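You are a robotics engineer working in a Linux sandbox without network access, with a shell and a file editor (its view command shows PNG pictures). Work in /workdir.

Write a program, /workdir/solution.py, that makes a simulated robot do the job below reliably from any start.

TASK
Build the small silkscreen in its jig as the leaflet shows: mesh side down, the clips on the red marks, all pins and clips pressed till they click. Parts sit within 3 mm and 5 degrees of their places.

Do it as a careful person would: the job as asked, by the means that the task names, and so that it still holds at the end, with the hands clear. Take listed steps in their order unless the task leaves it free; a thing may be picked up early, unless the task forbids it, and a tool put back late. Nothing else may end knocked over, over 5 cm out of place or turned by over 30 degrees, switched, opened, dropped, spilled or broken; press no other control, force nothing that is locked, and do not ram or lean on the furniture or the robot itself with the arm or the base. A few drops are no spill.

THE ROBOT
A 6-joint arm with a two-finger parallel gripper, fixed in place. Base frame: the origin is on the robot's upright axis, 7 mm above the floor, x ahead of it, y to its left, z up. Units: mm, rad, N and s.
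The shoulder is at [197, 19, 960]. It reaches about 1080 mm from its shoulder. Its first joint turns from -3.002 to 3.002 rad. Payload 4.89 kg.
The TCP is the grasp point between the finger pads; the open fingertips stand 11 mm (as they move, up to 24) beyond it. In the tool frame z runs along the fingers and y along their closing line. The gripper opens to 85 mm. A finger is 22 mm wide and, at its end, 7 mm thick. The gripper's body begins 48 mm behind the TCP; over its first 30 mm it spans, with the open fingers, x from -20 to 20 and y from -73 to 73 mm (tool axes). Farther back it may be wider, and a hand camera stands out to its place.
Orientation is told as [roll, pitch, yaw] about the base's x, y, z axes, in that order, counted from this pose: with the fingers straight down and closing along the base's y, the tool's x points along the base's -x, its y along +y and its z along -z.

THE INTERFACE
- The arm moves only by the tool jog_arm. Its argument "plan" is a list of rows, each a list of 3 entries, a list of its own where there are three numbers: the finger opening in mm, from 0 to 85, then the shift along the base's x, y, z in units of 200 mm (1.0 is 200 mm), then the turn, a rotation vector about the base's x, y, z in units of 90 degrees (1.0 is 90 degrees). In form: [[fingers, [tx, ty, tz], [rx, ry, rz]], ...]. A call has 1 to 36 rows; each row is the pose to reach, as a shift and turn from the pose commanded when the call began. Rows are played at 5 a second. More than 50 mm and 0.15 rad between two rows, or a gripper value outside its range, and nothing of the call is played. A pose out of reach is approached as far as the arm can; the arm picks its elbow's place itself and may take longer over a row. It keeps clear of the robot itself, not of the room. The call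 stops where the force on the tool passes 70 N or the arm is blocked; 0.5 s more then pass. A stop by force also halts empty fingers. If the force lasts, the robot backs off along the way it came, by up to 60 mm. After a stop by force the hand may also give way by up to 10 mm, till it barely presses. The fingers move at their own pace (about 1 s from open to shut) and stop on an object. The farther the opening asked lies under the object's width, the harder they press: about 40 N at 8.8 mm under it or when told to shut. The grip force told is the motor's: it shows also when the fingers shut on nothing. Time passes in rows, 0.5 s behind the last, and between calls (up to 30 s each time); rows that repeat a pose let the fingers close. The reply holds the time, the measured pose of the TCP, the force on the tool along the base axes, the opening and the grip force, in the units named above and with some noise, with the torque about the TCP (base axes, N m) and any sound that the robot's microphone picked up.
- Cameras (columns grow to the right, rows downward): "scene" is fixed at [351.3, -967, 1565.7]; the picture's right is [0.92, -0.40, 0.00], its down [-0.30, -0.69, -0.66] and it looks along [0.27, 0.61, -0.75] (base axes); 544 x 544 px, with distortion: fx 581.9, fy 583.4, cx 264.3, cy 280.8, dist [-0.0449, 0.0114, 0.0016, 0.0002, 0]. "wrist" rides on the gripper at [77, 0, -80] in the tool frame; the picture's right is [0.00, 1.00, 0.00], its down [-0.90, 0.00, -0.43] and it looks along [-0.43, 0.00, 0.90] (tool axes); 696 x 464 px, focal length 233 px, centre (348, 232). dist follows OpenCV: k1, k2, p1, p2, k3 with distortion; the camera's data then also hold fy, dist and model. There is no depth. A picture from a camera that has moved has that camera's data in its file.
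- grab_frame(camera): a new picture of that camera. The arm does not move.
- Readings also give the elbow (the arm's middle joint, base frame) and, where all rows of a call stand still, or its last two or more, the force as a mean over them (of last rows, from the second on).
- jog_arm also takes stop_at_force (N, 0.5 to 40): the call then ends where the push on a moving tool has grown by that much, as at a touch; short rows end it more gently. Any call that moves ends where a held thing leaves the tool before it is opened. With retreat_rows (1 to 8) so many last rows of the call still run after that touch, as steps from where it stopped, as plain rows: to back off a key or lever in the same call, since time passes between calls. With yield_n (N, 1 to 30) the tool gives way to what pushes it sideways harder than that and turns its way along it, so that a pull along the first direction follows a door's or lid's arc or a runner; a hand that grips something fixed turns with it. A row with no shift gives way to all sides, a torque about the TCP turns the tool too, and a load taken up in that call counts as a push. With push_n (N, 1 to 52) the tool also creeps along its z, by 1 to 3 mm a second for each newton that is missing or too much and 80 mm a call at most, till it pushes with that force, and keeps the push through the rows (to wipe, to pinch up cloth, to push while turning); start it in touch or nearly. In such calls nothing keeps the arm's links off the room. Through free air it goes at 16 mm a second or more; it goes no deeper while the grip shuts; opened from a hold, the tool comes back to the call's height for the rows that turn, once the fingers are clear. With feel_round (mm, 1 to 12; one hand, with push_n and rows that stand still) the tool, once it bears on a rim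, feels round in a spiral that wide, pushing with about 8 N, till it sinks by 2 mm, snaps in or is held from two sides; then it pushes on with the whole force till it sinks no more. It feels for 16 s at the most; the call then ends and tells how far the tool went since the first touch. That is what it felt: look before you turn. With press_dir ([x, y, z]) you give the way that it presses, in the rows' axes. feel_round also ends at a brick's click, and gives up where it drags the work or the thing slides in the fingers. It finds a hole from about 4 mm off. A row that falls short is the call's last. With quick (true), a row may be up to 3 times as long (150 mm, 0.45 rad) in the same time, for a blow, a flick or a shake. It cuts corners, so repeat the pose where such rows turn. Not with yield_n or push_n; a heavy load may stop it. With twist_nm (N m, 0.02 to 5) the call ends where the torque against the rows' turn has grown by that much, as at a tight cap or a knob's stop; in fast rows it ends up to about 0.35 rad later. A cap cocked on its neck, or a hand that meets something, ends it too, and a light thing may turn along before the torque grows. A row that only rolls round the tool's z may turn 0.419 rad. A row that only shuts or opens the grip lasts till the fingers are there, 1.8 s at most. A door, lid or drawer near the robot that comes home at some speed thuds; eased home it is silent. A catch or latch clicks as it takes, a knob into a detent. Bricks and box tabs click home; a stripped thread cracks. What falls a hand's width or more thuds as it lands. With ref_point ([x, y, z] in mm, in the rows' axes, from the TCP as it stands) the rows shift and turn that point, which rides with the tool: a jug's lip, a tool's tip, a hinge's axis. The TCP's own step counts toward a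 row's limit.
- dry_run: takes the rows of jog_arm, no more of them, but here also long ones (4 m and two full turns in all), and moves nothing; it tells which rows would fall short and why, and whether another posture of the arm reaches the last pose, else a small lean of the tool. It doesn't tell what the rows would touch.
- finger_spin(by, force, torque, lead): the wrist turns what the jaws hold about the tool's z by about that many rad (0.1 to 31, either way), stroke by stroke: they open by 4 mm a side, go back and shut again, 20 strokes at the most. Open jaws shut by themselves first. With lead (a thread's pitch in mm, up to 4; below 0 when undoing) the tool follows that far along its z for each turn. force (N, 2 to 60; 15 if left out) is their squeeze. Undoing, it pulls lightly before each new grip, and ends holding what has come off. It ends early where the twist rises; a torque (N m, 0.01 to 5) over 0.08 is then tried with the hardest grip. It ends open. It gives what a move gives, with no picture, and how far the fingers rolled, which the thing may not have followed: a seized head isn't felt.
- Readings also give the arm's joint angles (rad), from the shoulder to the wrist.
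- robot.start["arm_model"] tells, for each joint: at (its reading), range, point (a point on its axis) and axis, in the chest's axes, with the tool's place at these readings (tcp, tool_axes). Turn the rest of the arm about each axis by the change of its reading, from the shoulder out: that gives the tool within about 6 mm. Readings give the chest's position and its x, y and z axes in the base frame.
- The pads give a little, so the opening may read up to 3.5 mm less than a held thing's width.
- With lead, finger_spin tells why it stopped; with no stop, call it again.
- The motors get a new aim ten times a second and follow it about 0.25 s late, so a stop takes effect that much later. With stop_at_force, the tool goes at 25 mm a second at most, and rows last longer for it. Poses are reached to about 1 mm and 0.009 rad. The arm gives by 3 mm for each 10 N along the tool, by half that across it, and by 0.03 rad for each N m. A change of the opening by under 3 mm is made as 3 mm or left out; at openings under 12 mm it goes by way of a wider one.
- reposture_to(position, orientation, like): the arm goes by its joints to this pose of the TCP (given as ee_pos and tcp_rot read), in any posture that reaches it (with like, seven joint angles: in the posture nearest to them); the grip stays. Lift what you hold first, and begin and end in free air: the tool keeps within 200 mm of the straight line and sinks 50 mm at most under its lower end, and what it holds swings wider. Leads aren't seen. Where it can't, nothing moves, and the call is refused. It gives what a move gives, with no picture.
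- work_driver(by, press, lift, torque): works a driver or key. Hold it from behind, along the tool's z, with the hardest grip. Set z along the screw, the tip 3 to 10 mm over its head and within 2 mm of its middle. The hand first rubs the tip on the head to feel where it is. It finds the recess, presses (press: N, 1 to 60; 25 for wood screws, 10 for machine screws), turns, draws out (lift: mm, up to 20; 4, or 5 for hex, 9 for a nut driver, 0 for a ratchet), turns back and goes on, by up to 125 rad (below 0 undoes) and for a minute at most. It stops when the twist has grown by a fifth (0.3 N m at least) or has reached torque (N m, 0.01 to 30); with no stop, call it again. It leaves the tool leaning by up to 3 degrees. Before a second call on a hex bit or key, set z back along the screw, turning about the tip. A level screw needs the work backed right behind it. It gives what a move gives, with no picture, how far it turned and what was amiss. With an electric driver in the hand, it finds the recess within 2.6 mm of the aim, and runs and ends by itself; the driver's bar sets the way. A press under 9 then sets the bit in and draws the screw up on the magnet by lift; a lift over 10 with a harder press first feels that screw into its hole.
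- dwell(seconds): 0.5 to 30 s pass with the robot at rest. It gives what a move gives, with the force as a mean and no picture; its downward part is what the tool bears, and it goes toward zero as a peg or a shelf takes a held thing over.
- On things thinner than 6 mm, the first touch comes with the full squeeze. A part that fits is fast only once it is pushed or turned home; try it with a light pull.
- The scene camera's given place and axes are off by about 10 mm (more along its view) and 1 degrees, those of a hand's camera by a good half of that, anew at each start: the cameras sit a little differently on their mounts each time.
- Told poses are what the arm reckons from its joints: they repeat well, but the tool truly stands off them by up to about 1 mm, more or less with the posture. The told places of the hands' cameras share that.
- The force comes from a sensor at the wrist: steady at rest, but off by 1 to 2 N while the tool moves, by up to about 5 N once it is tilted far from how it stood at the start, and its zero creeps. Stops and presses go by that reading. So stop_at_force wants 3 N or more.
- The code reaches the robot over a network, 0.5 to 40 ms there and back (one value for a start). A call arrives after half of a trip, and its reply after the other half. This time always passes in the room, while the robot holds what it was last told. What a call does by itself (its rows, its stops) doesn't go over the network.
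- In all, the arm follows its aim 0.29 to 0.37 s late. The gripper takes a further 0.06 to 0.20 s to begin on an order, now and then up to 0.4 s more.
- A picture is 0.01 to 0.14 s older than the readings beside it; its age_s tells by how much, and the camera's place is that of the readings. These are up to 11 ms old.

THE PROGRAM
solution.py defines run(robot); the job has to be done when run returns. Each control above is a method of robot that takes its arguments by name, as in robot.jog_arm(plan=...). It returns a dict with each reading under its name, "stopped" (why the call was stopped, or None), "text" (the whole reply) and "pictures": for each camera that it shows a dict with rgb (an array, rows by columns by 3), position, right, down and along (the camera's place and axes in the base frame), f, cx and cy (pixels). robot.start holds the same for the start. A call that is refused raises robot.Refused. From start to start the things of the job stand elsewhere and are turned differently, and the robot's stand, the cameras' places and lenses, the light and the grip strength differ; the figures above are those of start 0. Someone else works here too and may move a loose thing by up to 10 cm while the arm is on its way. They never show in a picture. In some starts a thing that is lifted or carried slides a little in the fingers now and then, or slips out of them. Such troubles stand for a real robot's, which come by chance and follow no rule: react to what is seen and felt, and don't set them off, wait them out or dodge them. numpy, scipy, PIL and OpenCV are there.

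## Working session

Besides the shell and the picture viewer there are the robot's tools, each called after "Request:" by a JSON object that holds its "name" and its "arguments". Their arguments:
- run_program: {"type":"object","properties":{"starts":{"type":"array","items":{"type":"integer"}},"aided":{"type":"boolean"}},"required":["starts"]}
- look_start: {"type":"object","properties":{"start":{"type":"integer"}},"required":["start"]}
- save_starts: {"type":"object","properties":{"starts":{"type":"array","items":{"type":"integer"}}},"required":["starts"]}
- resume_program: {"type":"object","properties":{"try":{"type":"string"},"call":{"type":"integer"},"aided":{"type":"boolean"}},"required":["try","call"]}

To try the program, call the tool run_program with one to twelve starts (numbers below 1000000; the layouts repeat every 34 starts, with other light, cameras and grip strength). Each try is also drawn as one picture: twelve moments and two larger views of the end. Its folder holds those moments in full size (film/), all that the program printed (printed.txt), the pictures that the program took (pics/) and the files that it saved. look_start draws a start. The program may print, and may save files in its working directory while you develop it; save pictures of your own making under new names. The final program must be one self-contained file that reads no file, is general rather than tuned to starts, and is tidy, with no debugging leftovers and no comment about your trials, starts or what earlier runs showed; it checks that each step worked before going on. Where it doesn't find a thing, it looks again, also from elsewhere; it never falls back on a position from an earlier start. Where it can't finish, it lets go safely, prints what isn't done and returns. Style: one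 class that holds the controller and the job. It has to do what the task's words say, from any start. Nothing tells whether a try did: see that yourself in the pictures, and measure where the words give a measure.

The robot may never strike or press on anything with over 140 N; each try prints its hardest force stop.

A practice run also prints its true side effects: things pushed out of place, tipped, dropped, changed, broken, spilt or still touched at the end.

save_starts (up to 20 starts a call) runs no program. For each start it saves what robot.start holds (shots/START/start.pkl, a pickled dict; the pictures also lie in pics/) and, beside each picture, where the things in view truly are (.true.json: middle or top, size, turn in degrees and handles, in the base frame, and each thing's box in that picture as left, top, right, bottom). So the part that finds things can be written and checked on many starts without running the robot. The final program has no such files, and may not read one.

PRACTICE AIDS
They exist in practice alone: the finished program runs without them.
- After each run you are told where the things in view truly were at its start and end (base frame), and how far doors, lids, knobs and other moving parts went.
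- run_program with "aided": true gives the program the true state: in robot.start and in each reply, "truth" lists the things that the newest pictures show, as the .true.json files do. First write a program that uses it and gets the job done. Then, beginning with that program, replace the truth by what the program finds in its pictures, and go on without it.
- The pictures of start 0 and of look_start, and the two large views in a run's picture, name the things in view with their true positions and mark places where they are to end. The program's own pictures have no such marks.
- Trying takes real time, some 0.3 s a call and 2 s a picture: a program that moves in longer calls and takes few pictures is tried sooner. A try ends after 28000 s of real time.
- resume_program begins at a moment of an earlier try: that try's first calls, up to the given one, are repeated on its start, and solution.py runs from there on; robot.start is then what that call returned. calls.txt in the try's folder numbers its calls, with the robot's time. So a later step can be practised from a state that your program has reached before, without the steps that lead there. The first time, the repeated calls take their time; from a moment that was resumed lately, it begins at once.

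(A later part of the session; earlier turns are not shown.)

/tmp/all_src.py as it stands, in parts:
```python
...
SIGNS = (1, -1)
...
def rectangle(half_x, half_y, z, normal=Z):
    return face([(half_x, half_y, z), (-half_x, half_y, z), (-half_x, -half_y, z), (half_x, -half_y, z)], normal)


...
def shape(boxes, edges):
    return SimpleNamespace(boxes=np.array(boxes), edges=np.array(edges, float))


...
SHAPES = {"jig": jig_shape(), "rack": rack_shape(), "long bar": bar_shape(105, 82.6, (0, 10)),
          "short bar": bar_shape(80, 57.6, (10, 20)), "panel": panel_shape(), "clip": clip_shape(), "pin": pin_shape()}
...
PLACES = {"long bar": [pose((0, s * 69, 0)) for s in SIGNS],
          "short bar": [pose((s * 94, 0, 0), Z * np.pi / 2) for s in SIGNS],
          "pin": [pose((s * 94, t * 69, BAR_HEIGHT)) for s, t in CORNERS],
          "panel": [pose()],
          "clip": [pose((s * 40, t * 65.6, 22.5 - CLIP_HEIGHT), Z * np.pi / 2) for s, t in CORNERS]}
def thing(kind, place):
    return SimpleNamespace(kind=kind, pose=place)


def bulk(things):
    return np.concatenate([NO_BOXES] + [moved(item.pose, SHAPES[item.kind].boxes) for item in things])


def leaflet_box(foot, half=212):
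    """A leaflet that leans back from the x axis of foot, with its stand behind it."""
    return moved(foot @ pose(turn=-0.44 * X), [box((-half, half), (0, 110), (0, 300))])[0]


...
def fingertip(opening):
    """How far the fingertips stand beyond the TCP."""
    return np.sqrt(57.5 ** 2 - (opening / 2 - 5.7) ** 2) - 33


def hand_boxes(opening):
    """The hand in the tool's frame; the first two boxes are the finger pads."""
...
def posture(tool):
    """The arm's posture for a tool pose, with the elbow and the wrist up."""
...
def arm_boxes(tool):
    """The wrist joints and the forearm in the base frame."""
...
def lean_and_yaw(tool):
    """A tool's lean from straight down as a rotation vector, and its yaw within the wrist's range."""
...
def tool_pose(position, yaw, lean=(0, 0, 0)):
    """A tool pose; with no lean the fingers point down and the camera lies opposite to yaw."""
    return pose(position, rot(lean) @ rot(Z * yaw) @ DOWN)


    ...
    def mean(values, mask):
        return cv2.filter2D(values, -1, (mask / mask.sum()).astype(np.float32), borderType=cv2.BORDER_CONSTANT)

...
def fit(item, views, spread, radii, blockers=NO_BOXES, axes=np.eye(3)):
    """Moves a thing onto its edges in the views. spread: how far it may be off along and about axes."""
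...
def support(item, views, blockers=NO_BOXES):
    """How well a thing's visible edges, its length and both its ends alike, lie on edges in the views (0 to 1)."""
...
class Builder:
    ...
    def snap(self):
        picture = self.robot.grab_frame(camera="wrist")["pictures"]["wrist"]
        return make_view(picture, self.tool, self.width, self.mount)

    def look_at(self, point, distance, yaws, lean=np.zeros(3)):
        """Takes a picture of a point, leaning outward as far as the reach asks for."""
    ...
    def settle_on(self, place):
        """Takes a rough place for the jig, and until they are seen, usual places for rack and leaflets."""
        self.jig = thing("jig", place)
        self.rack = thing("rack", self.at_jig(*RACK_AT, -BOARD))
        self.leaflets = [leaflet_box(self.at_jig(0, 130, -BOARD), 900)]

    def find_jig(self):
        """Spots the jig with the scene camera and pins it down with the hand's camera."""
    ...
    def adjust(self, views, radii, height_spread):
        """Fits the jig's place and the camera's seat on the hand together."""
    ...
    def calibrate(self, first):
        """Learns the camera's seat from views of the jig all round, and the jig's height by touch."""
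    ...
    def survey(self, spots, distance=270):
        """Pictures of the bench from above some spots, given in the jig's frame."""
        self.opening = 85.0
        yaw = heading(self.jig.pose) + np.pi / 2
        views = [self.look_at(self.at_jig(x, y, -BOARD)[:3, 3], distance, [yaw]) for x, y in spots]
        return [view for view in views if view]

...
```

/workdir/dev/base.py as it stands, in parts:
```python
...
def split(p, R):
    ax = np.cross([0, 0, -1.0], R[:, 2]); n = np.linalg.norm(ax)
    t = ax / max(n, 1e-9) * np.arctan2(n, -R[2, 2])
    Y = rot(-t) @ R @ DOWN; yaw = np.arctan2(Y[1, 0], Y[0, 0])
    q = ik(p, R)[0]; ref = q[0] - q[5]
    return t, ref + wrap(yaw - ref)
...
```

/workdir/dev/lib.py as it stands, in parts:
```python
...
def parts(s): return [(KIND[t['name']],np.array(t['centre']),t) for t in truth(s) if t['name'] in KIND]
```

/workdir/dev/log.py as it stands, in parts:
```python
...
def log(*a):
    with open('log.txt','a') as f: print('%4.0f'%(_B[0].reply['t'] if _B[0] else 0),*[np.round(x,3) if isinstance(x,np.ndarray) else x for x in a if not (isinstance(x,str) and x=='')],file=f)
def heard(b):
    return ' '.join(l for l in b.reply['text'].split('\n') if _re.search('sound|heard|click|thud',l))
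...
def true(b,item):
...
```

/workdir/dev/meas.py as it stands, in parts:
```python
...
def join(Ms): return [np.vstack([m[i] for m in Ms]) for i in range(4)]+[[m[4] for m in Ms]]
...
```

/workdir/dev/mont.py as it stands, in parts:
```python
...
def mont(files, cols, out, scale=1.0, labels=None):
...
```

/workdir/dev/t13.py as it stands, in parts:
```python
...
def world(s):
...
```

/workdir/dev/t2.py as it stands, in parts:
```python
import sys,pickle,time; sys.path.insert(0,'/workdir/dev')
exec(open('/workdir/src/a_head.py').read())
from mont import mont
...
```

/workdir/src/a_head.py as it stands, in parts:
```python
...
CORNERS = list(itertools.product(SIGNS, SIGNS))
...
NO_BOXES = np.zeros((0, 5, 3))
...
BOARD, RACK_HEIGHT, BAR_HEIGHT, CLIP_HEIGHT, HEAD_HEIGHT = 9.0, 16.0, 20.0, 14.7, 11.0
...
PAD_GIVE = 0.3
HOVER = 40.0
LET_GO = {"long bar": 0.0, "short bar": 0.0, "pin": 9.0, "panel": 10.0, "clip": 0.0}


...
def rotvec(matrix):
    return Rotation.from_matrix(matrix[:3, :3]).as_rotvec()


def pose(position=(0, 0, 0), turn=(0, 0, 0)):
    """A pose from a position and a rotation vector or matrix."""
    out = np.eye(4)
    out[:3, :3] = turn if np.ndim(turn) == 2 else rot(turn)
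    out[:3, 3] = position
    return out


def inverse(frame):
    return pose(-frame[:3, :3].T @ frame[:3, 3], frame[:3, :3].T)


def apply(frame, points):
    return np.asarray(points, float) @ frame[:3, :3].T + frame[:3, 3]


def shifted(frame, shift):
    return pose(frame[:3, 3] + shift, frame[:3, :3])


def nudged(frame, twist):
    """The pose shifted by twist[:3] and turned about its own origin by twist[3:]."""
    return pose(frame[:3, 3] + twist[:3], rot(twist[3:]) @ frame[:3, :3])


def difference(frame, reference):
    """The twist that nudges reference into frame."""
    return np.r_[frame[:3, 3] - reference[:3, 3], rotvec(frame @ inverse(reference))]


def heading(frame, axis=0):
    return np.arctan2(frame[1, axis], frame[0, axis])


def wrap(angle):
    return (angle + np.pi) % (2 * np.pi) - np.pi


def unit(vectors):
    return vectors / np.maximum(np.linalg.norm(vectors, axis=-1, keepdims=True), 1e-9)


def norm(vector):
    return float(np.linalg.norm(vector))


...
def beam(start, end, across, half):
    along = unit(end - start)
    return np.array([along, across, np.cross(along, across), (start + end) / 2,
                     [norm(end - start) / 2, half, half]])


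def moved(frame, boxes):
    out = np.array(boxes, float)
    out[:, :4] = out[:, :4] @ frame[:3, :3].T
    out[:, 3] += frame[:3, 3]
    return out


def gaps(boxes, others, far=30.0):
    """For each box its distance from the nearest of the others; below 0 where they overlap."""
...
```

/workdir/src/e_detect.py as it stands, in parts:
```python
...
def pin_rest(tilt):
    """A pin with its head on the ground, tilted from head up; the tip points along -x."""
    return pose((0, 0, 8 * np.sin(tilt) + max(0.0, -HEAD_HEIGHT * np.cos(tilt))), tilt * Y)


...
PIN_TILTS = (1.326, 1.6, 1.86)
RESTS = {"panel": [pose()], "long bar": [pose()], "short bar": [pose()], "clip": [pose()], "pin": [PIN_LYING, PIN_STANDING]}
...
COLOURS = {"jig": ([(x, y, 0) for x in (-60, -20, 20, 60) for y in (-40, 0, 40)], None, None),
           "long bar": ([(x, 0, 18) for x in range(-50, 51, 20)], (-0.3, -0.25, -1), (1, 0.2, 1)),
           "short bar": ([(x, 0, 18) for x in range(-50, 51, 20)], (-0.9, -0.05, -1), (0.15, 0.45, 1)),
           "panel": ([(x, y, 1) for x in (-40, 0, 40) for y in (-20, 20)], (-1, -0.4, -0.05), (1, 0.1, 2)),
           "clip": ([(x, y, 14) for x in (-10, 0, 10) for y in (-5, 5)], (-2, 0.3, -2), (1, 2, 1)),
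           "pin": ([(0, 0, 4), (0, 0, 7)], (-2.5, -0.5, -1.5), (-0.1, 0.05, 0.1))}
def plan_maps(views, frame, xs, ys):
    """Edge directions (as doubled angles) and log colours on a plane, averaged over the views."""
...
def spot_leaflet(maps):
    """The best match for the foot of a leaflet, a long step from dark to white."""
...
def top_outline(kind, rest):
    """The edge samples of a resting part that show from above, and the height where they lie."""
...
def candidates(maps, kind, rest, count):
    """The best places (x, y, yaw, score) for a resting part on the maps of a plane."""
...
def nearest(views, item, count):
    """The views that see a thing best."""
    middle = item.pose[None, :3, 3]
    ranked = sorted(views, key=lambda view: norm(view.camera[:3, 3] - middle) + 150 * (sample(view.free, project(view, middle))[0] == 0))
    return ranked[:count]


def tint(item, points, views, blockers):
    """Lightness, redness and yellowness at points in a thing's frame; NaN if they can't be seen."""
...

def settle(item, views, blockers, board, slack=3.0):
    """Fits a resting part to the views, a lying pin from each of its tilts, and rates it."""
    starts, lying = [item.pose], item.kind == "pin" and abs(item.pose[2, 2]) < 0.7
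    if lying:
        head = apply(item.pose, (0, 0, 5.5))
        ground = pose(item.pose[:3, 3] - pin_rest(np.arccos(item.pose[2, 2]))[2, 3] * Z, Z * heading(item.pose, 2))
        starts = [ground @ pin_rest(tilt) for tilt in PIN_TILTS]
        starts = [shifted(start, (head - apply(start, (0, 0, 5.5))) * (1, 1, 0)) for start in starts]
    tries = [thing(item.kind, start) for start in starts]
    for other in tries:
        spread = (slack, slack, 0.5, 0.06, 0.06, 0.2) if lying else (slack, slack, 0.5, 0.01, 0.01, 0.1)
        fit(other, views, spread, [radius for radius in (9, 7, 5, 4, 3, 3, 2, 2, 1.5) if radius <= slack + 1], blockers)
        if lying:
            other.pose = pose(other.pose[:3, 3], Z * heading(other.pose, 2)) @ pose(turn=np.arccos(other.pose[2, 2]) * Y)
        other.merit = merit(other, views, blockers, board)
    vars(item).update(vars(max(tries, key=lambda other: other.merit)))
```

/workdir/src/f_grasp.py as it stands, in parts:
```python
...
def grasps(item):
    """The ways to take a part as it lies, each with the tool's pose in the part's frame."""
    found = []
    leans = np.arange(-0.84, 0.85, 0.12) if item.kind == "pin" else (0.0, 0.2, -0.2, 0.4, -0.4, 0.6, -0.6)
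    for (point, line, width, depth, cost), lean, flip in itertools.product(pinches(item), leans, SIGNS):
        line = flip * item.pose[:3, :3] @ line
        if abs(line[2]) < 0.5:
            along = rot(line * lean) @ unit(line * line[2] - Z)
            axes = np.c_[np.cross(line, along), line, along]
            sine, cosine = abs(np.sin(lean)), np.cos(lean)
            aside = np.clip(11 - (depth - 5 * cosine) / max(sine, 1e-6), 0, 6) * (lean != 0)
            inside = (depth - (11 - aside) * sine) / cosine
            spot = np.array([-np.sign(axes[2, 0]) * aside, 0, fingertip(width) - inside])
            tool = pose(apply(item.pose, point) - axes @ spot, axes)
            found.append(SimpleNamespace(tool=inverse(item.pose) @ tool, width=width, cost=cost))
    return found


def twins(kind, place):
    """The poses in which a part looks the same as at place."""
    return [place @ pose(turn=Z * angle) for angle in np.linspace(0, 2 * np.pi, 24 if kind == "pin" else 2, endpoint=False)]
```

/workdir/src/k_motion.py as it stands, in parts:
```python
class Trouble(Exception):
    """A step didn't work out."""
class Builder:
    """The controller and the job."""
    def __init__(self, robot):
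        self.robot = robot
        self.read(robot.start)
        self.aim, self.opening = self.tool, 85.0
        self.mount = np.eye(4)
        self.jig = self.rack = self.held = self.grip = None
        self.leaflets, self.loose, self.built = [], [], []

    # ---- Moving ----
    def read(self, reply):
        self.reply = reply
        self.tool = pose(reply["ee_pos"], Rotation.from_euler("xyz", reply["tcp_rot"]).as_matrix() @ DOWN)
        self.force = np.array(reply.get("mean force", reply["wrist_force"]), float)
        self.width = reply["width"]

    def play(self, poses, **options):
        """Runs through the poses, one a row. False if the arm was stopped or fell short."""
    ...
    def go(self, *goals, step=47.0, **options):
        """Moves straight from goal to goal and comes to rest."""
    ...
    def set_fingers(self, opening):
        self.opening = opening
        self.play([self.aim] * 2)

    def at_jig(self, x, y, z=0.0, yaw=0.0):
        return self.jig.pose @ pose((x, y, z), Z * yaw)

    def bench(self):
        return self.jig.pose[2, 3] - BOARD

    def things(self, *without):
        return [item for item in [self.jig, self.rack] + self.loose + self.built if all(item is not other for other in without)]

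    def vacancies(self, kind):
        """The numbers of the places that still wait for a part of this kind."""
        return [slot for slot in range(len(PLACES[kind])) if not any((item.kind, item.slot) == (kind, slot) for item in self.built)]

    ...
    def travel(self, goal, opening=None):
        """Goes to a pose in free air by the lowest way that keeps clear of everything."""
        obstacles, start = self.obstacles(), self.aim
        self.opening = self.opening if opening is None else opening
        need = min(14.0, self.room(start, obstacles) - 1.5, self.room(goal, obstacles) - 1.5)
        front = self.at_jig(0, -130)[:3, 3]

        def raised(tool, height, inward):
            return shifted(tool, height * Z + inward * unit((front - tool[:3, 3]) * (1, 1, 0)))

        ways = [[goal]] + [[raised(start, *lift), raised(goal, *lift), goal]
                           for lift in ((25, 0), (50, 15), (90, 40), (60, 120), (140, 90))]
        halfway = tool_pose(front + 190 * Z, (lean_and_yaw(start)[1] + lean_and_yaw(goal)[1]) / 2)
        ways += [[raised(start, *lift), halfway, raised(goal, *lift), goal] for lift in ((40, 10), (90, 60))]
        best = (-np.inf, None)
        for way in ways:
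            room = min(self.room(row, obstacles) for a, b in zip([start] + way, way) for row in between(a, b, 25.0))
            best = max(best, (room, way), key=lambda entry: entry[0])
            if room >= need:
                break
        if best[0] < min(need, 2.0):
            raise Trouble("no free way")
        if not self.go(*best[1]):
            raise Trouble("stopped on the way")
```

Request:
{"name": "resume_program", "arguments": {"try": "013_start5", "call": 366, "aided": true}}

```text
start 5: the program ran to its end; ended at 607 s after 23 calls; force stops 0; side effects: none; picture: runs/015_start5/film.png
truly, at the start (base frame, mm): long frame bar middle [227.0, 584.0, 749.0], turned -81.0 degrees; short frame bar middle [150.0, 408.0, 749.0], turned -14.0 degrees; long frame bar middle [95.0, 578.0, 749.0], turned -84.0 degrees; short frame bar middle [152.0, 597.0, 749.0], turned -87.0 degrees; yellow mesh panel middle [593.0, 648.0, 749.0], turned 99.0 degrees; corner pin middle [298.0, 493.0, 746.0], turned 14.0 degrees; corner pin middle [648.0, 511.0, 746.0], turned -33.0 degrees; corner pin middle [514.0, 420.0, 746.0], turned -1.0 degrees; corner pin middle [452.0, 408.0, 746.0], turned 148.0 degrees; red frame clip middle [545.0, 492.0, 747.0], turned 176.0 degrees; red frame clip middle [280.0, 401.0, 747.0], turned -156.0 degrees; red frame clip middle [711.0, 609.0, 747.0], turned -118.0 degrees; red frame clip middle [609.0, 426.0, 747.0], turned -89.0 degrees
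truly, at the end (base frame, mm): long frame bar middle [390.0, 686.0, 758.0], turned 7.0 degrees; short frame bar middle [305.0, 606.0, 758.0], turned 97.0 degrees; long frame bar middle [407.0, 549.0, 758.0], turned -173.0 degrees; short frame bar middle [492.0, 629.0, 758.0], turned 97.0 degrees; yellow mesh panel middle [400.0, 617.0, 758.0], turned -173.0 degrees; corner pin middle [484.0, 697.0, 764.0], turned 178.0 degrees; corner pin middle [297.0, 674.0, 764.0], turned 158.0 degrees; corner pin middle [314.0, 537.0, 765.0], turned -129.0 degrees; corner pin middle [500.0, 560.0, 764.0], turned -38.0 degrees; red frame clip middle [352.0, 677.0, 764.0], turned 7.0 degrees; red frame clip middle [447.0, 556.0, 764.0], turned -173.0 degrees; red frame clip middle [368.0, 547.0, 764.0], turned -173.0 degrees; red frame clip middle [432.0, 687.0, 764.0], turned 7.0 degrees; silkscreen leaflet middle [480.0, 862.0, 872.0], turned 13.0 degrees; worn rubber middle [785.0, 675.0, 743.0], turned 97.0 degrees; framed glass middle [-65.0, 656.0, 745.0], turned 97.0 degrees
```

```bash
cd /workdir && cat runs/015_start5/log.txt | cut -c1-250; ls runs/015_start5
```

```text
 580 slot 0 (0, -10) touch 1.7 push -0.9 heard: snap
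 588  shoved [-0.55  0.47 -0.  ] [2.01 0.76 1.1 ]
 590 T [-1.7 -1.4  1.8] tilt 0/0
 598 slot 2 (0, 0) touch 1.8 push -0.4 heard: snap
calls.txt
film
film.png
log.txt
pics
printed.txt
solution.py
v000.pkl
v001.pkl
v002.pkl
```

```bash
cd /workdir && python - <<'E'
p='/workdir/src/a_head.py'; s=open(p).read()
s=s.replace('''LET_GO = {"long bar": 0.0, "short bar": 0.0, "pin": 9.0, "panel": 10.0, "clip": 0.0}
''','''SURVEY = [(-100, 40), (-300, 40), (-200, -95), (-300, -210), (-100, -210), (0, -95),
          (100, -210), (290, -210), (200, -95), (290, 40), (100, 40)]

# How high over its place a part is let go, and how much higher it may stop and still have entered.
LET_GO = {"long bar": 0.0, "short bar": 0.0, "pin": 9.0, "panel": 10.0, "clip": 1.0}
ENTERED = {"long bar": 7.0, "short bar": 7.0, "pin": 5.0, "panel": 4.0, "clip": 5.0}
SURE = {"long bar": 0.45, "short bar": 0.42, "pin": 0.25, "panel": 0.42, "clip": 0.33}
''')
open(p,'w').write(s)
p='/workdir/src/k_motion.py'; s=open(p).read()
s=s.replace('''        self.robot = robot
        self.read(robot.start)''','''        self.robot, self.clicks = robot, 0
        self.read(robot.start)''')
s=s.replace('''        self.jig = self.rack = self.held = self.grip = None
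        self.leaflets, self.loose, self.built = [], [], []
''','''        self.jig = self.rack = self.board = self.held = self.grip = None
        self.leaflets, self.loose, self.built, self.doubted = [], [], [], []
        self.chance = np.random.default_rng(0)
        self.setbacks = 0
''')
s=s.replace('''        self.width = reply["width"]
''','''        self.width = reply["width"]
        self.clicks += "snap" in reply.get("text", "").partition("heard")[2]
''')
s=s.replace('''        obstacles, start = self.obstacles(), self.aim
        self.opening''','''        obstacles, start = self.obstacles(), self.aim
        obstacles[-1, 3] += 10 * Z
        self.opening''')
open(p,'w').write(s)
p='/workdir/src/e_detect.py'; s=open(p).read()
s=s.replace('''        if lying:
            other.pose = pose(other.pose[:3, 3], Z * heading(other.pose, 2)) @ pose(turn=np.arccos(other.pose[2, 2]) * Y)
''','''        if lying:
            other.pose = pose(other.pose[:3, 3], Z * heading(other.pose, 2)) @ pose(turn=np.arccos(other.pose[2, 2]) * Y)
''')
open(p,'w').write(s)
E
cat > src/m_find.py <<'E'

    def find(self, views, levels):
        """Looks in the views for the parts still missing, lying on some levels over the bench."""
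        xs, ys, maps = np.arange(-470, 470, 1.5), np.arange(-320, 260, 1.5), {}
        for kind, rests in RESTS.items():
            wanted, options, known = self.missing(kind), [], bulk(self.things())
            for level, rest in itertools.product(levels, rests if wanted else []):
                height = level + top_outline(kind, rest)[2]
                if height not in maps:
                    maps[height] = plan_maps(views, self.at_jig(0, 0, height - BOARD), xs, ys)
                for x, y, yaw, score in candidates(maps[height], kind, rest, 24 if kind == "pin" else 10):
                    item = thing(kind, self.at_jig(x, y, level - BOARD, yaw) @ rest)
                    if gaps(bulk([item])[:1], known).min() > -5:
                        settle(item, nearest(views, item, 4), known, self.board, 3, level > 0)
                        item.merit *= 0.6 ** sum(norm(item.pose[:3, 3] - spot) < 8 for spot in self.doubted)
                        options.append(item)
            for item in sorted(options, key=lambda item: -item.merit):
                if self.missing(kind) and item.merit > SURE[kind] and gaps(bulk([item]), bulk(self.things())).min() > -3:
                    self.loose.append(item)

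    def missing(self, kind):
        return len(self.vacancies(kind)) - sum(item.kind == kind for item in self.loose)

    def first_look(self):
        """Measures the jig, the leaflet and the parts."""
        close = self.calibrate(self.find_jig())
        views, ground = self.survey(SURVEY, 245), self.at_jig(0, 0, -BOARD)
        self.adjust(close + views, (2, 1.5, 1.5), 0.01)
        self.settle_on(self.jig.pose)
        self.board = tint(self.jig, COLOURS["jig"][0], views, NO_BOXES)
        score, foot = spot_leaflet(plan_maps(views, ground, np.arange(-470, 470, 1.5), np.arange(40, 290, 1.5)))
        if score > 0.5:
            self.leaflets = [leaflet_box(ground @ foot)] + [leaflet_box(self.at_jig(x, 105, -BOARD), 300) for x in (640, -760)]
        self.find(views, [0.0])

    def look_again(self):
        """Looks the bench over anew, from other spots each time, and closely where the hand is."""
        here = apply(inverse(self.jig.pose), self.tool[:3, 3])[:2]
        spots = [here + offset for offset in ((-45, -35), (45, -35), (45, 35), (-45, 35))]
        views = self.survey(spots, 190) + self.survey(np.array(SURVEY) + self.chance.uniform(-25, 25, 2), 245)
        self.loose = []
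        self.find(views, [0.0])
        if any(self.missing(kind) for kind in PLACES):
            self.find(views, [4.0, 9.0, 16.0, 22.0, 29.0])
        log("found", [(item.kind[:2], round(item.merit, 2)) for item in self.loose], "missing", [kind for kind in PLACES if self.missing(kind)], views[0].n, views[-1].n)
E
python - <<'E'
p='/workdir/src/e_detect.py'; s=open(p).read()
s=s.replace('''def settle(item, views, blockers, board, slack=3.0):
    """Fits a resting part to the views, a lying pin from each of its tilts, and rates it."""''','''def settle(item, views, blockers, board, slack, askew):
    """Fits a part that lies flat or askew to the views, a lying pin from each of its tilts, and rates it."""''')
s=s.replace('''        spread = (slack, slack, 0.5, 0.06, 0.06, 0.2) if lying else (slack, slack, 0.5, 0.01, 0.01, 0.1)
        fit(other, views, spread, [radius for radius in (9, 7, 5, 4, 3, 3, 2, 2, 1.5) if radius <= slack + 1], blockers)
''','''        tilt = 0.15 if askew else 0.06 if lying else 0.01
        radii = [radius for radius in (9, 7, 5, 4, 3, 3, 2, 2, 1.5) if radius <= slack + 1 + 3 * askew]
        fit(other, views, (slack, slack, 4.0 if askew else 0.5, tilt, tilt, 0.2), radii, blockers)
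''')
s=s.replace('''    vars(item).update(vars(max(tries, key=lambda other: other.merit)))''','''    vars(item).update(vars(max(tries, key=lambda other: other.merit)), askew=askew)''')
open(p,'w').write(s)
E
cat > src/n_job.py <<'E'

    # ---- Planning ----

    def strain(self, tool, width, obstacles):
        """The cost of having the hand at a pose round something of that width, and the opening that fits there."""
        arm, lean = posture(tool), 1 + tool[2, 2]
        if lean > 0.55 or not (arm.feasible and posture(shifted(tool, HOVER * Z)).feasible) or gaps(arm_boxes(tool), obstacles).min() < 10:
            return np.inf, width
        best = (np.inf, width)
        for spare in (16, 10, 6):
            boxes = moved(tool, np.concatenate([hand_boxes(width)[:2], hand_boxes(width + spare)]))
            free = gaps(boxes, obstacles) - np.repeat([0, 1, 5], [4, 8, 3])
            if free.min() > 0.6:
                near = min(free[4:].min(), gaps(boxes[:4], obstacles[:-1]).min())
                best = min(best, ((16 - spare) / 12 + max(0.0, 4 - near) ** 2 / 6, width + spare))
                if near > 3:
                    break
        return best[0] + lean + 12 * lean ** 2 + max(0.0, abs(arm.roll) - 2.4) + max(0.0, arm.stretch - 780) / 30, best[1]

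    def plan(self, item, goals):
        """The cheapest grasp of a part with which it can be let go at one of the goals."""
        obstacles, options, best = self.obstacles(item), grasps(item), SimpleNamespace(cost=np.inf)
        for grasp in options:
            cost, grasp.opening = self.strain(item.pose @ grasp.tool, grasp.width, obstacles)
            grasp.cost += cost + self.chance.uniform(0, min(self.setbacks, 4) / 2)
        for grasp, goal in itertools.product(sorted(options, key=lambda grasp: grasp.cost), goals):
            if grasp.cost + goal.cost < best.cost - 0.05:
                cost, release = self.strain(goal.pose @ grasp.tool, grasp.width, obstacles)
                if grasp.cost + goal.cost + cost < best.cost:
                    best = SimpleNamespace(cost=grasp.cost + goal.cost + cost, grasp=grasp, goal=goal, release=release)
        return best

    def place_of(self, kind, slot):
        """Where a part belongs, going by the parts that it has to fit."""
        place = self.jig.pose @ PLACES[kind][slot]
        bars = [bar for bar in self.built if bar.kind.endswith("bar")]
        if kind == "pin":
            holes = [apply(bar.pose, (x, 0, BAR_HEIGHT)) for bar in bars if bar.kind == "short bar" for x in (-69, 69)]
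            return shifted(place, (min(holes, key=lambda hole: norm(hole - place[:3, 3])) - place[:3, 3]) * (1, 1, 0))
        if kind.endswith("bar"):
            return shifted(place, 0.45 * unit(place[:3, 3] - self.jig.pose[:3, 3]))
        ends = np.array([apply(bar.pose, x * X) for bar in bars for x in (-60, 60)])
        return self.frame() @ PLACES[kind][slot]

    def frame(self):
        """The jig's frame, shifted and turned to where the four bars lie in it."""
        bars = [bar for bar in self.built if bar.kind.endswith("bar")]
        offsets = [apply(inverse(self.jig.pose), bar.pose[:3, 3]) - PLACES[bar.kind][bar.slot][:3, 3] for bar in bars]
        turns = [wrap(2 * (heading(bar.pose) - heading(self.jig.pose @ PLACES[bar.kind][bar.slot]))) / 2 for bar in bars]
        return self.at_jig(*np.mean(offsets, axis=0)[:2], 0.0, np.mean(turns))

    def goals(self, kind):
        return [SimpleNamespace(pose=shifted(twin, LET_GO[kind] * Z), slot=slot, cost=0.0)
                for slot in self.vacancies(kind) for twin in twins(kind, self.place_of(kind, slot))]

    def stages(self, item):
        """Poses on a free spot of the bench from which a part is easy to take."""
        obstacles = self.obstacles(item)[:-1]
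        spots = np.array([self.at_jig(x, y, -BOARD)[:3, 3] for x in range(-280, 281, 15) for y in range(-195, 61, 15)])
        free = gaps(np.array([beam(spot, spot + 2 * Z, X, 1) for spot in spots]), obstacles, 70.0)
        spot = spots[np.argmax(free - abs(np.linalg.norm(spots[:, :2], axis=1) - 620) / 8)]
        inward, rest = np.arctan2(-spot[1], -spot[0]), pin_rest(1.45) if item.kind == "pin" else pose()
        return [SimpleNamespace(pose=twin, slot=None, cost=abs(turn) / 2 + lift / 4)
                for turn in (0, 0.6, -0.6, 1.2, -1.2) for lift in (1, 4, 7)
                for twin in twins(item.kind, pose(spot + lift * Z, Z * (inward + turn)) @ rest)
                if abs(twin[2, 1]) < 0.01 or abs(item.pose[2, 2]) > 0.9]

    def choose(self, item):
        """The best way for a part: straight to a place, or to a spot where it can be taken better."""
        way = self.plan(item, self.goals(item.kind))
        if way.cost > 4.5:
            detour = self.plan(item, self.stages(item))
            detour.cost += 3.5
            way = min(way, detour, key=lambda option: option.cost)
        return way
E
cat > src/o_job.py <<'E'

    # ---- Taking and placing ----

    def close_ups(self, item):
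        """Two pictures of a part from opposite sides."""
        pin = item.kind == "pin"
        middle, yaw = apply(item.pose, (0, 0, 0 if pin else 10)), heading(item.pose, 2 * pin) + np.pi / 2
        yaws = sorted([yaw, yaw + np.pi], key=lambda yaw: abs(wrap(yaw - lean_and_yaw(self.aim)[1])))
        views = [self.look_at(middle, 140 if pin or item.kind == "clip" else 190, [yaw + turn for turn in turns])
                 for yaw, turns in zip(yaws, ((0,), (0,)))]
        views = [view for view in views if view]
        if len(views) < 2:
            views += [view for view in [self.look_at(middle, 170, yaw + np.pi / 2 + np.array([0, np.pi]))] if view]
        if not views:
            raise Trouble(f"a {item.kind} can't be looked at")
        return views

    def inspect(self, item):
        """Measures a loose part from close by."""
        spot, views = item.pose[:3, 3], self.close_ups(item)
        settle(item, views, bulk(self.things(item)), self.board, 6, item.askew)
        log("inspect", item.kind, [v.n for v in views], "merit %.2f" % item.merit, "tilt %.1f" % np.degrees(np.arccos(item.pose[2, 2])), apply(inverse(self.jig.pose), item.pose[:3, 3]), true(self, item))
        if item.merit < max(SURE[item.kind], 0.36):
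            self.doubted.append(spot)
            raise Trouble(f"a {item.kind} isn't where it was")
        if item.kind == "pin" and not item.askew:
            for tilt in PIN_TILTS[:2]:
                if abs(np.arccos(item.pose[2, 2]) - tilt) < 0.11:
                    item.pose = pose(item.pose[:3, 3], Z * heading(item.pose, 2)) @ pose(turn=tilt * Y)

    def take(self, item, grasp):
        """Picks a part up after a last look at it."""
        self.travel(shifted(item.pose @ grasp.tool, HOVER * Z), grasp.opening)
        view, blockers, before = self.snap(), bulk(self.things(item)), item.pose
        fit(item, [view], (1.0, 1.0, 0.2, 0.003, 0.003, 0.02), (3, 2, 1.5), blockers)
        log("  hover", view.n, difference(item.pose, before)[:3], "support %.2f" % support(item, [view], blockers))
        if support(item, [view], blockers) < 0.25:
            raise Trouble(f"a {item.kind} was moved")
        tool = item.pose @ grasp.tool
        self.go(shifted(tool, 22 * Z))
        self.go(tool, step=6.0, stop_at_force=6)
        short = self.tool[2, 3] - tool[2, 3]
        if short > 2.0:
            raise Trouble(f"the fingers met something beside a {item.kind}")
        grip, nominal = inverse(self.tool) @ item.pose, inverse(grasp.tool)
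        self.set_fingers(max(0.0, grasp.width - 12))
        log("  shut", "short %.1f" % short, self.width, self.reply["gripper_force"])
        if abs(self.width - grasp.width) > 3.0:
            self.set_fingers(grasp.opening)
            raise Trouble(f"the fingers missed a {item.kind}")
        self.grip = nudged(nominal, difference(grip, nominal) * (1, 0, 1, 0, 1, 0))
        self.held, item.width, item.source = item, self.width, (self.aim, grasp.opening)
        self.loose = [other for other in self.loose if other is not item]
        self.go(shifted(self.aim, 26 * Z))
        self.check_grip()

    def holding(self):
        return self.held is not None and abs(self.width - self.held.width) < 3.0

    def check_grip(self):
        """Makes sure that the part is still held, and follows it if it has slid in the fingers."""
        if not self.holding():
            raise Trouble(f"a {self.held.kind} slipped out")
        view, tries = self.snap(), []
        for slide, turn in ((0, 0), (4, 0), (2, 0.2), (2, -0.2), (8, 0)):
            other = thing(self.held.kind, nudged(self.tool @ self.grip, np.r_[-slide * Z, turn * self.tool[:3, 1]]))
            fit(other, [view], (2.0, 0.3, 2.0, 0.01, 0.1, 0.01), (7, 5, 4, 3, 2, 1.5, 1.5), axes=self.tool[:3, :3])
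            tries.append((support(other, [view]) + 0.08 * (slide == 0), inverse(self.tool) @ other.pose))
        sure, grip = max(tries, key=lambda entry: entry[0])
        slid = difference(grip, self.grip)
        self.held.pose = self.tool @ self.grip
        log("  in hand", view.n, slid[[0, 2, 4]], "sure %.2f" % sure, "w %.1f" % self.width, true(self, self.held))
        if sure > 0.45 and (norm(slid[:3]) > 1.6 or abs(slid[4]) > (0.08 if self.held.kind in ("pin", "clip") else 0.02)):
            self.grip = nudged(self.grip, slid * (1, 0, 1, 0, 1, 0))
            log("  SLID")

    def let_go(self, opening):
        self.held = None
        self.set_fingers(opening)
        self.go(shifted(self.aim, HOVER * Z))

    def put(self, way):
        """Lowers the held part to its goal, trying close beside where it doesn't enter, and lets go."""
        item, goal = self.held, way.goal
        self.travel(shifted(goal.pose, 22 * Z) @ inverse(self.grip))
        along = unit((goal.pose @ inverse(self.grip))[:3, 1 if item.kind == "clip" else 0] * (1, 1, 0))
        step = 1.8 if item.kind == "pin" else 1.1
        for ahead, aside in ((0, 0), (1, 0), (-1, 0), (0, 1), (0, -1), (2, 0), (-2, 0)):
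            self.check_grip()
            tool = shifted(goal.pose, step * (ahead * along + aside * np.cross(Z, along))) @ inverse(self.grip)
            self.go(shifted(tool, 15 * Z))
            self.go(shifted(tool, -1.0 * Z), step=3.0, stop_at_force=8)
            short = self.tool[2, 3] - tool[2, 3]
            log("  put", (ahead, aside), "short %.1f" % short, difference(self.tool, tool)[:2], self.force, heard(self))
            if not self.holding():
                raise Trouble(f"a {item.kind} slipped out")
            if short < ENTERED[item.kind] or goal.slot is None:
                item.pose = self.tool @ self.grip
                return self.let_go(way.release)
            self.go(shifted(tool, 18 * Z))
        raise Trouble(f"a {item.kind} didn't go in")

    def press(self, point, force):
        """Presses down with the shut fingertips on a point; gives how high over it they first touched."""
        obstacles, now = self.obstacles(), lean_and_yaw(self.aim)[1]
        tools = [tool_pose(point + (fingertip(0) - PAD_GIVE) * Z, heading(self.jig.pose) + turn) for turn in np.arange(4) * np.pi / 2]
        tool = min(tools, key=lambda tool: self.strain(shifted(tool, 6 * Z), 0.0, obstacles)[0] + abs(lean_and_yaw(tool)[1] - now) / 4)
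        self.travel(shifted(tool, 22 * Z), 0.0)
        self.set_fingers(0.0)
        self.go(shifted(tool, -4 * Z), step=4.0, stop_at_force=4)
        height = self.tool[2, 3] - tool[2, 3]
        if height > -3:
            self.play([self.aim] * 14, push_n=force)
        log("  press", force, "touch %.1f" % height, "end", difference(self.tool, tool)[:3], heard(self))
        self.go(shifted(tool, 22 * Z))
        return height

    def seated(self, item):
        """Measures a bar or the panel in the jig; true if it lies flat in its place."""
        place = min(twins(item.kind, self.jig.pose @ PLACES[item.kind][item.slot]), key=lambda twin: norm(rotvec(twin @ inverse(item.pose))))
        views, blockers, half = self.close_ups(item), bulk(self.things(item)), SHAPES[item.kind].boxes[0, 4]
        corners = [(s * half[0], t * half[1] * (item.kind == "panel"), 10) for s, t in CORNERS]
        tries = [thing(item.kind, shifted(place, lift * Z)) for lift in (0, 5, 10)]
        for other in tries:
            fit(other, views, (2, 2, 4, 0.06, 0.06, 0.03), (7, 5, 4, 3, 2, 1.5), blockers)
            other.merit = support(other, views, blockers)
        best = max(tries, key=lambda other: other.merit)
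        off = apply(best.pose, corners) - apply(place, corners)
        log("  sits", [v.n for v in views], apply(inverse(self.jig.pose), best.pose[:3, 3]), off[:, 2], "support %.2f" % best.merit)
        item.pose, item.high = best.pose, apply(best.pose, np.array(corners)[off[:, 2] > off[:, 2].max() - 2].mean(axis=0) * (0.85, 0.92, 2))
        return best.merit > 0.4 and abs(off[:, 2]).max() < 2.0 and abs(off[:, :2]).max() < 3.0

    def click(self, item, clicks):
        """Presses a pin or a clip till it has clicked."""
        top = apply(item.pose, (0, 0, HEAD_HEIGHT if item.kind == "pin" else CLIP_HEIGHT))
        inward = -np.sign(PLACES[item.kind][item.slot][1, 3]) * self.jig.pose[:3, 1]
        for offset in (0, 0) if item.kind == "pin" else (3, 10, -8):
            if self.clicks == clicks and self.press(top + offset * inward, 52) < -3:
                break
        return self.clicks > clicks

    def add(self, kind):
        """Brings one part of a kind to its place, or at least to a spot from where it can get there."""
        items = sorted((item for item in self.loose if item.kind == kind), key=lambda item: -item.merit)
        for item in items:
            self.inspect(item)
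            way = self.choose(item)
            if way.cost < np.inf:
                break
        else:
            raise Trouble(f"no {kind} can be taken")
        log("  way cost %.1f slot" % way.cost, way.goal.slot, "lean %.0f/%.0f" % tuple(np.degrees(np.arccos(-(p @ way.grasp.tool)[2, 2])) for p in (item.pose, way.goal.pose)), "cam", "low" if way.grasp.tool[2, 0] > 0 else "high", way.grasp.opening, way.release)
        self.take(item, way.grasp)
        clicks = self.clicks
        self.put(way)
        item.slot, item.askew = way.goal.slot, False
        if item.slot is None:
            item.pose, item.merit = shifted(way.goal.pose, (self.bench() + (7.9 if kind == "pin" else 0) - way.goal.pose[2, 3]) * Z), 1.0
            return self.loose.append(item)
        self.built.append(item)
        if kind in ("pin", "clip"):
            item.pose = shifted(way.goal.pose, -LET_GO[kind] * Z)
            done = self.click(item, clicks)
        else:
            done = self.seated(item)
            if not done:
                self.press(item.high, 10)
                done = self.seated(item)
        if not done:
            self.built.pop()
            raise Trouble(f"a {kind} doesn't sit in its place")
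        if kind == "pin" and not self.vacancies(kind):
            for bar in self.built[:4]:
                self.seated(bar)

    def back_off(self):
        """Lifts the hand clear, and lays back what it still holds."""
        self.go(shifted(self.aim, 30 * Z), stop_at_force=20)
        if self.holding():
            tool, opening = self.held.source
            self.travel(shifted(tool, 30 * Z))
            self.go(tool, step=4.0, stop_at_force=5)
            self.let_go(opening)
        self.held = None

    def build(self):
        self.first_look()
        for kind in PLACES:
            self.setbacks = 0
            while self.vacancies(kind):
                try:
                    self.add(kind)
                except Trouble as trouble:
                    log("TROUBLE", trouble, self.reply["stopped"], heard(self), apply(inverse(self.jig.pose), self.tool[:3, 3]))
                    self.setbacks += 1
                    self.back_off()
                    if self.setbacks > 3:
                        raise
                    self.look_again()
        self.go(shifted(self.aim, 100 * Z))
        log("DONE")


def run(robot):
    builder = Builder(robot)
    try:
        builder.build()
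    except Trouble as trouble:
        log("GAVE UP", trouble)
        print("Not done:", trouble)
E
python - <<'E'
p='/workdir/src/f_grasp.py'; s=open(p).read()
s=s.replace('''width=width, cost=cost))''','''width=width, cost=cost + (item.kind == "pin" and axes[:, 0] @ item.pose[:3, 2] > 0)))''')
open(p,'w').write(s)
p='/workdir/src/n_job.py'; s=open(p).read()
s=s.replace('''        ends = np.array([apply(bar.pose, x * X) for bar in bars for x in (-60, 60)])
''','')
open(p,'w').write(s)
E
dev/mk.sh dev/log.py
cat > dev/t14.py <<'E'
exec(open('/workdir/dev/t13.py').read().split('def job')[0])
def job(s):
    b=world(s); b.chance=np.random.default_rng(0); b.setbacks=0; out=f'{s:2d}'; t=time.time()
    for kind in PLACES:
        n=0
        while b.vacancies(kind) and n<12:
            n+=1
            for it in [it for it in b.loose if it.kind==kind][::-1]:
                w=b.choose(it)
                if w.cost<np.inf: break
            else:
                out+=f' [{kind} NONE {apply(inverse(b.jig.pose),it.pose[:3,3]).round()} r{norm(it.pose[:2,3]):.0f}]'; w=SimpleNamespace(cost=0,goal=SimpleNamespace(slot=b.vacancies(kind)[0]))
            b.loose=[o for o in b.loose if o is not it]
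            if w.goal.slot is None:
                out+=f' {kind[0]}S{w.cost-3.5:.1f}'; it.pose=w.goal.pose
                if kind=='pin': it.pose=pose((*it.pose[:2,3],b.bench()),Z*heading(it.pose,2))@pin_rest(1.6)
                b.loose.append(it); continue
            if w.cost>4.5: out+=f' {kind[0]}{w.cost:.1f}'
            it.pose=b.place_of(kind,w.goal.slot); it.slot=w.goal.slot; b.built.append(it)
    return out+' %.0fs'%(time.time()-t)
if __name__=='__main__':
    with Pool(2) as p: print('\n'.join(p.map(job,range(34))))
E
OMP_NUM_THREADS=1 python dev/t14.py
```

```text
1230 solution.py
 0 pS0.6 5s
 1 3s
 2 [pin NONE [  94. -162.   -1.] r776] [pin NONE [-139.    6.   -1.] r751] cS1.5 5s
 3 4s
 4 pS2.2 4s
 5 4s
 6 pS0.6 [pin NONE [136.  71.  -1.] r881] 5s
 7 pS6.6 [pin NONE [  -3. -133.   -1.] r616] [pin NONE [ -89. -197.   -1.] r570] [pin NONE [ 87. 112.  -1.] r857] 7s
 8 [pin NONE [  71. -105.    2.] r801] [pin NONE [  18. -131.   -1.] r744] [pin NONE [  46. -195.   -1.] r723] cS1.6 4s
 9 [pin NONE [ -18. -138.   -1.] r738] 4s
10 cS0.8 c6.1 4s
11 c6.7 3s
12 pS0.6 5s
13 pS2.3 6s
14 pS3.4 pS0.6 [pin NONE [ -89. -195.   -1.] r661] cS0.9 4s
15 [pin NONE [-129.  -11.    1.] r708] [pin NONE [ 19. 137.  -1.] r913] [pin NONE [ -50. -132.   -1.] r660] cS0.8 5s
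16 p5.0 [pin NONE [140. -22.  -1.] r867] 3s
17 pS0.6 4s
18 pS2.9 pS0.6 cS0.8 4s
19 [pin NONE [ 227. -141.   -1.] r972] 3s
20 pS0.6 [pin NONE [132.  42.   1.] r929] [pin NONE [140. -67.  -1.] r865] 5s
21 pS0.6 [pin NONE [ -57. -112.   -1.] r706] 4s
22 pS1.6 cS0.8 4s
23 pS2.9 [pin NONE [-135.  -44.   -1.] r611] [pin NONE [-90. 111.  -1.] r768] [pin NONE [-110. -151.   -1.] r539] 4s
24 4s
25 pS0.8 [pin NONE [ -39. -140.   -1.] r630] 6s
26 pS0.6 4s
27 [pin NONE [184. 101.  -1.] r994] [pin NONE [-128.   27.    2.] r765] 4s
28 pS0.6 [pin NONE [ -98. -115.   -1.] r689] [clip NONE [325.  -4.  -9.] r1077] 5s
29 [pin NONE [251. -35.  -1.] r1027] cS0.8 4s
30 pS0.7 pS0.6 pS0.6 cS0.8 [clip NONE [142. -57.  -9.] r807] 5s
31 [pin NONE [-132.   -2.   -1.] r648] [pin NONE [-35. 110.  -1.] r793] [pin NONE [  20. -199.   -1.] r586] 3s
32 pS0.8 pS0.6 pS0.6 cS0.8 4s
33 pS3.8 [pin NONE [ 306. -187.   -1.] r941] [pin NONE [146.   5.  -1.] r917] [pin NONE [274. -96.  -1.] r958] [clip NONE [  68. -204.   -9.] r727] 3s
```

```bash
cd /workdir && cat > dev/t15.py <<'E'
exec(open('/workdir/dev/t13.py').read().split('def job')[0])
def draw(b,it,k=2.0,R=45):
    im=np.full((int(2*R*k),int(2*R*k),3),255,np.uint8); Ji=inverse(b.jig.pose); c=apply(Ji,it.pose[:3,3])
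    px=lambda P:((apply(Ji,P)[:,:2]-c[:2])*(k,-k)+R*k).astype(np.int32)
    sg=np.array(list(itertools.product(SIGNS,repeat=3)))
    col={'jig':(150,200,230),'rack':(60,140,200),'panel':(0,220,220),'clip':(0,0,220),'pin':(120,120,120),'long bar':(90,160,120),'short bar':(60,90,140)}
    for o in b.things():
        for B in bulk([o]): cv2.fillConvexPoly(im,cv2.convexHull(px(B[3]+(sg*B[4])@B[:3])),(0,0,0) if o is it else (0,130,0) if o.kind=='jig' and B[4,2]<4.6 and B[4,0]<100 else col[o.kind])
    for B in b.leaflets: cv2.polylines(im,[cv2.convexHull(px(B[3]+(sg*B[4])@B[:3]))],True,(255,0,0))
    d=unit(-it.pose[:3,3]*(1,1,0)); P=px(np.array([it.pose[:3,3]+25*d,it.pose[:3,3]+40*d])); cv2.arrowedLine(im,tuple(P[0].tolist()),tuple(P[1].tolist()),(255,0,255),2)
    cv2.rectangle(im,(0,0),(im.shape[1]-1,im.shape[0]-1),(0,0,0)); return im
def job(s):
    b=world(s); b.chance=np.random.default_rng(0); b.setbacks=0; out=[]
    for kind in PLACES:
        n=0
        while b.vacancies(kind) and n<12:
            n+=1
            for it in [it for it in b.loose if it.kind==kind][::-1]:
                w=b.choose(it)
                if w.cost<np.inf: break
            else:
                out.append((draw(b,it),f'{s} t{np.degrees(np.arccos(it.pose[2,2])):.0f} r{norm(it.pose[:2,3]):.0f}')); w=SimpleNamespace(cost=0,goal=SimpleNamespace(slot=b.vacancies(kind)[0]))
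            b.loose=[o for o in b.loose if o is not it]
            slot=w.goal.slot if w.goal.slot is not None else b.vacancies(kind)[0]
            it.pose=b.place_of(kind,slot); it.slot=slot; b.built.append(it)
    return out
if __name__=='__main__':
    with Pool(2) as p: R=sum(p.map(job,range(34)),[])
    print(len(R)); mont([(r[0]*0.85).astype(np.uint8) for r in R],8,'/workdir/view/a.png',1,[r[1] for r in R])
E
OMP_NUM_THREADS=1 python dev/t15.py
```

```text
36
```

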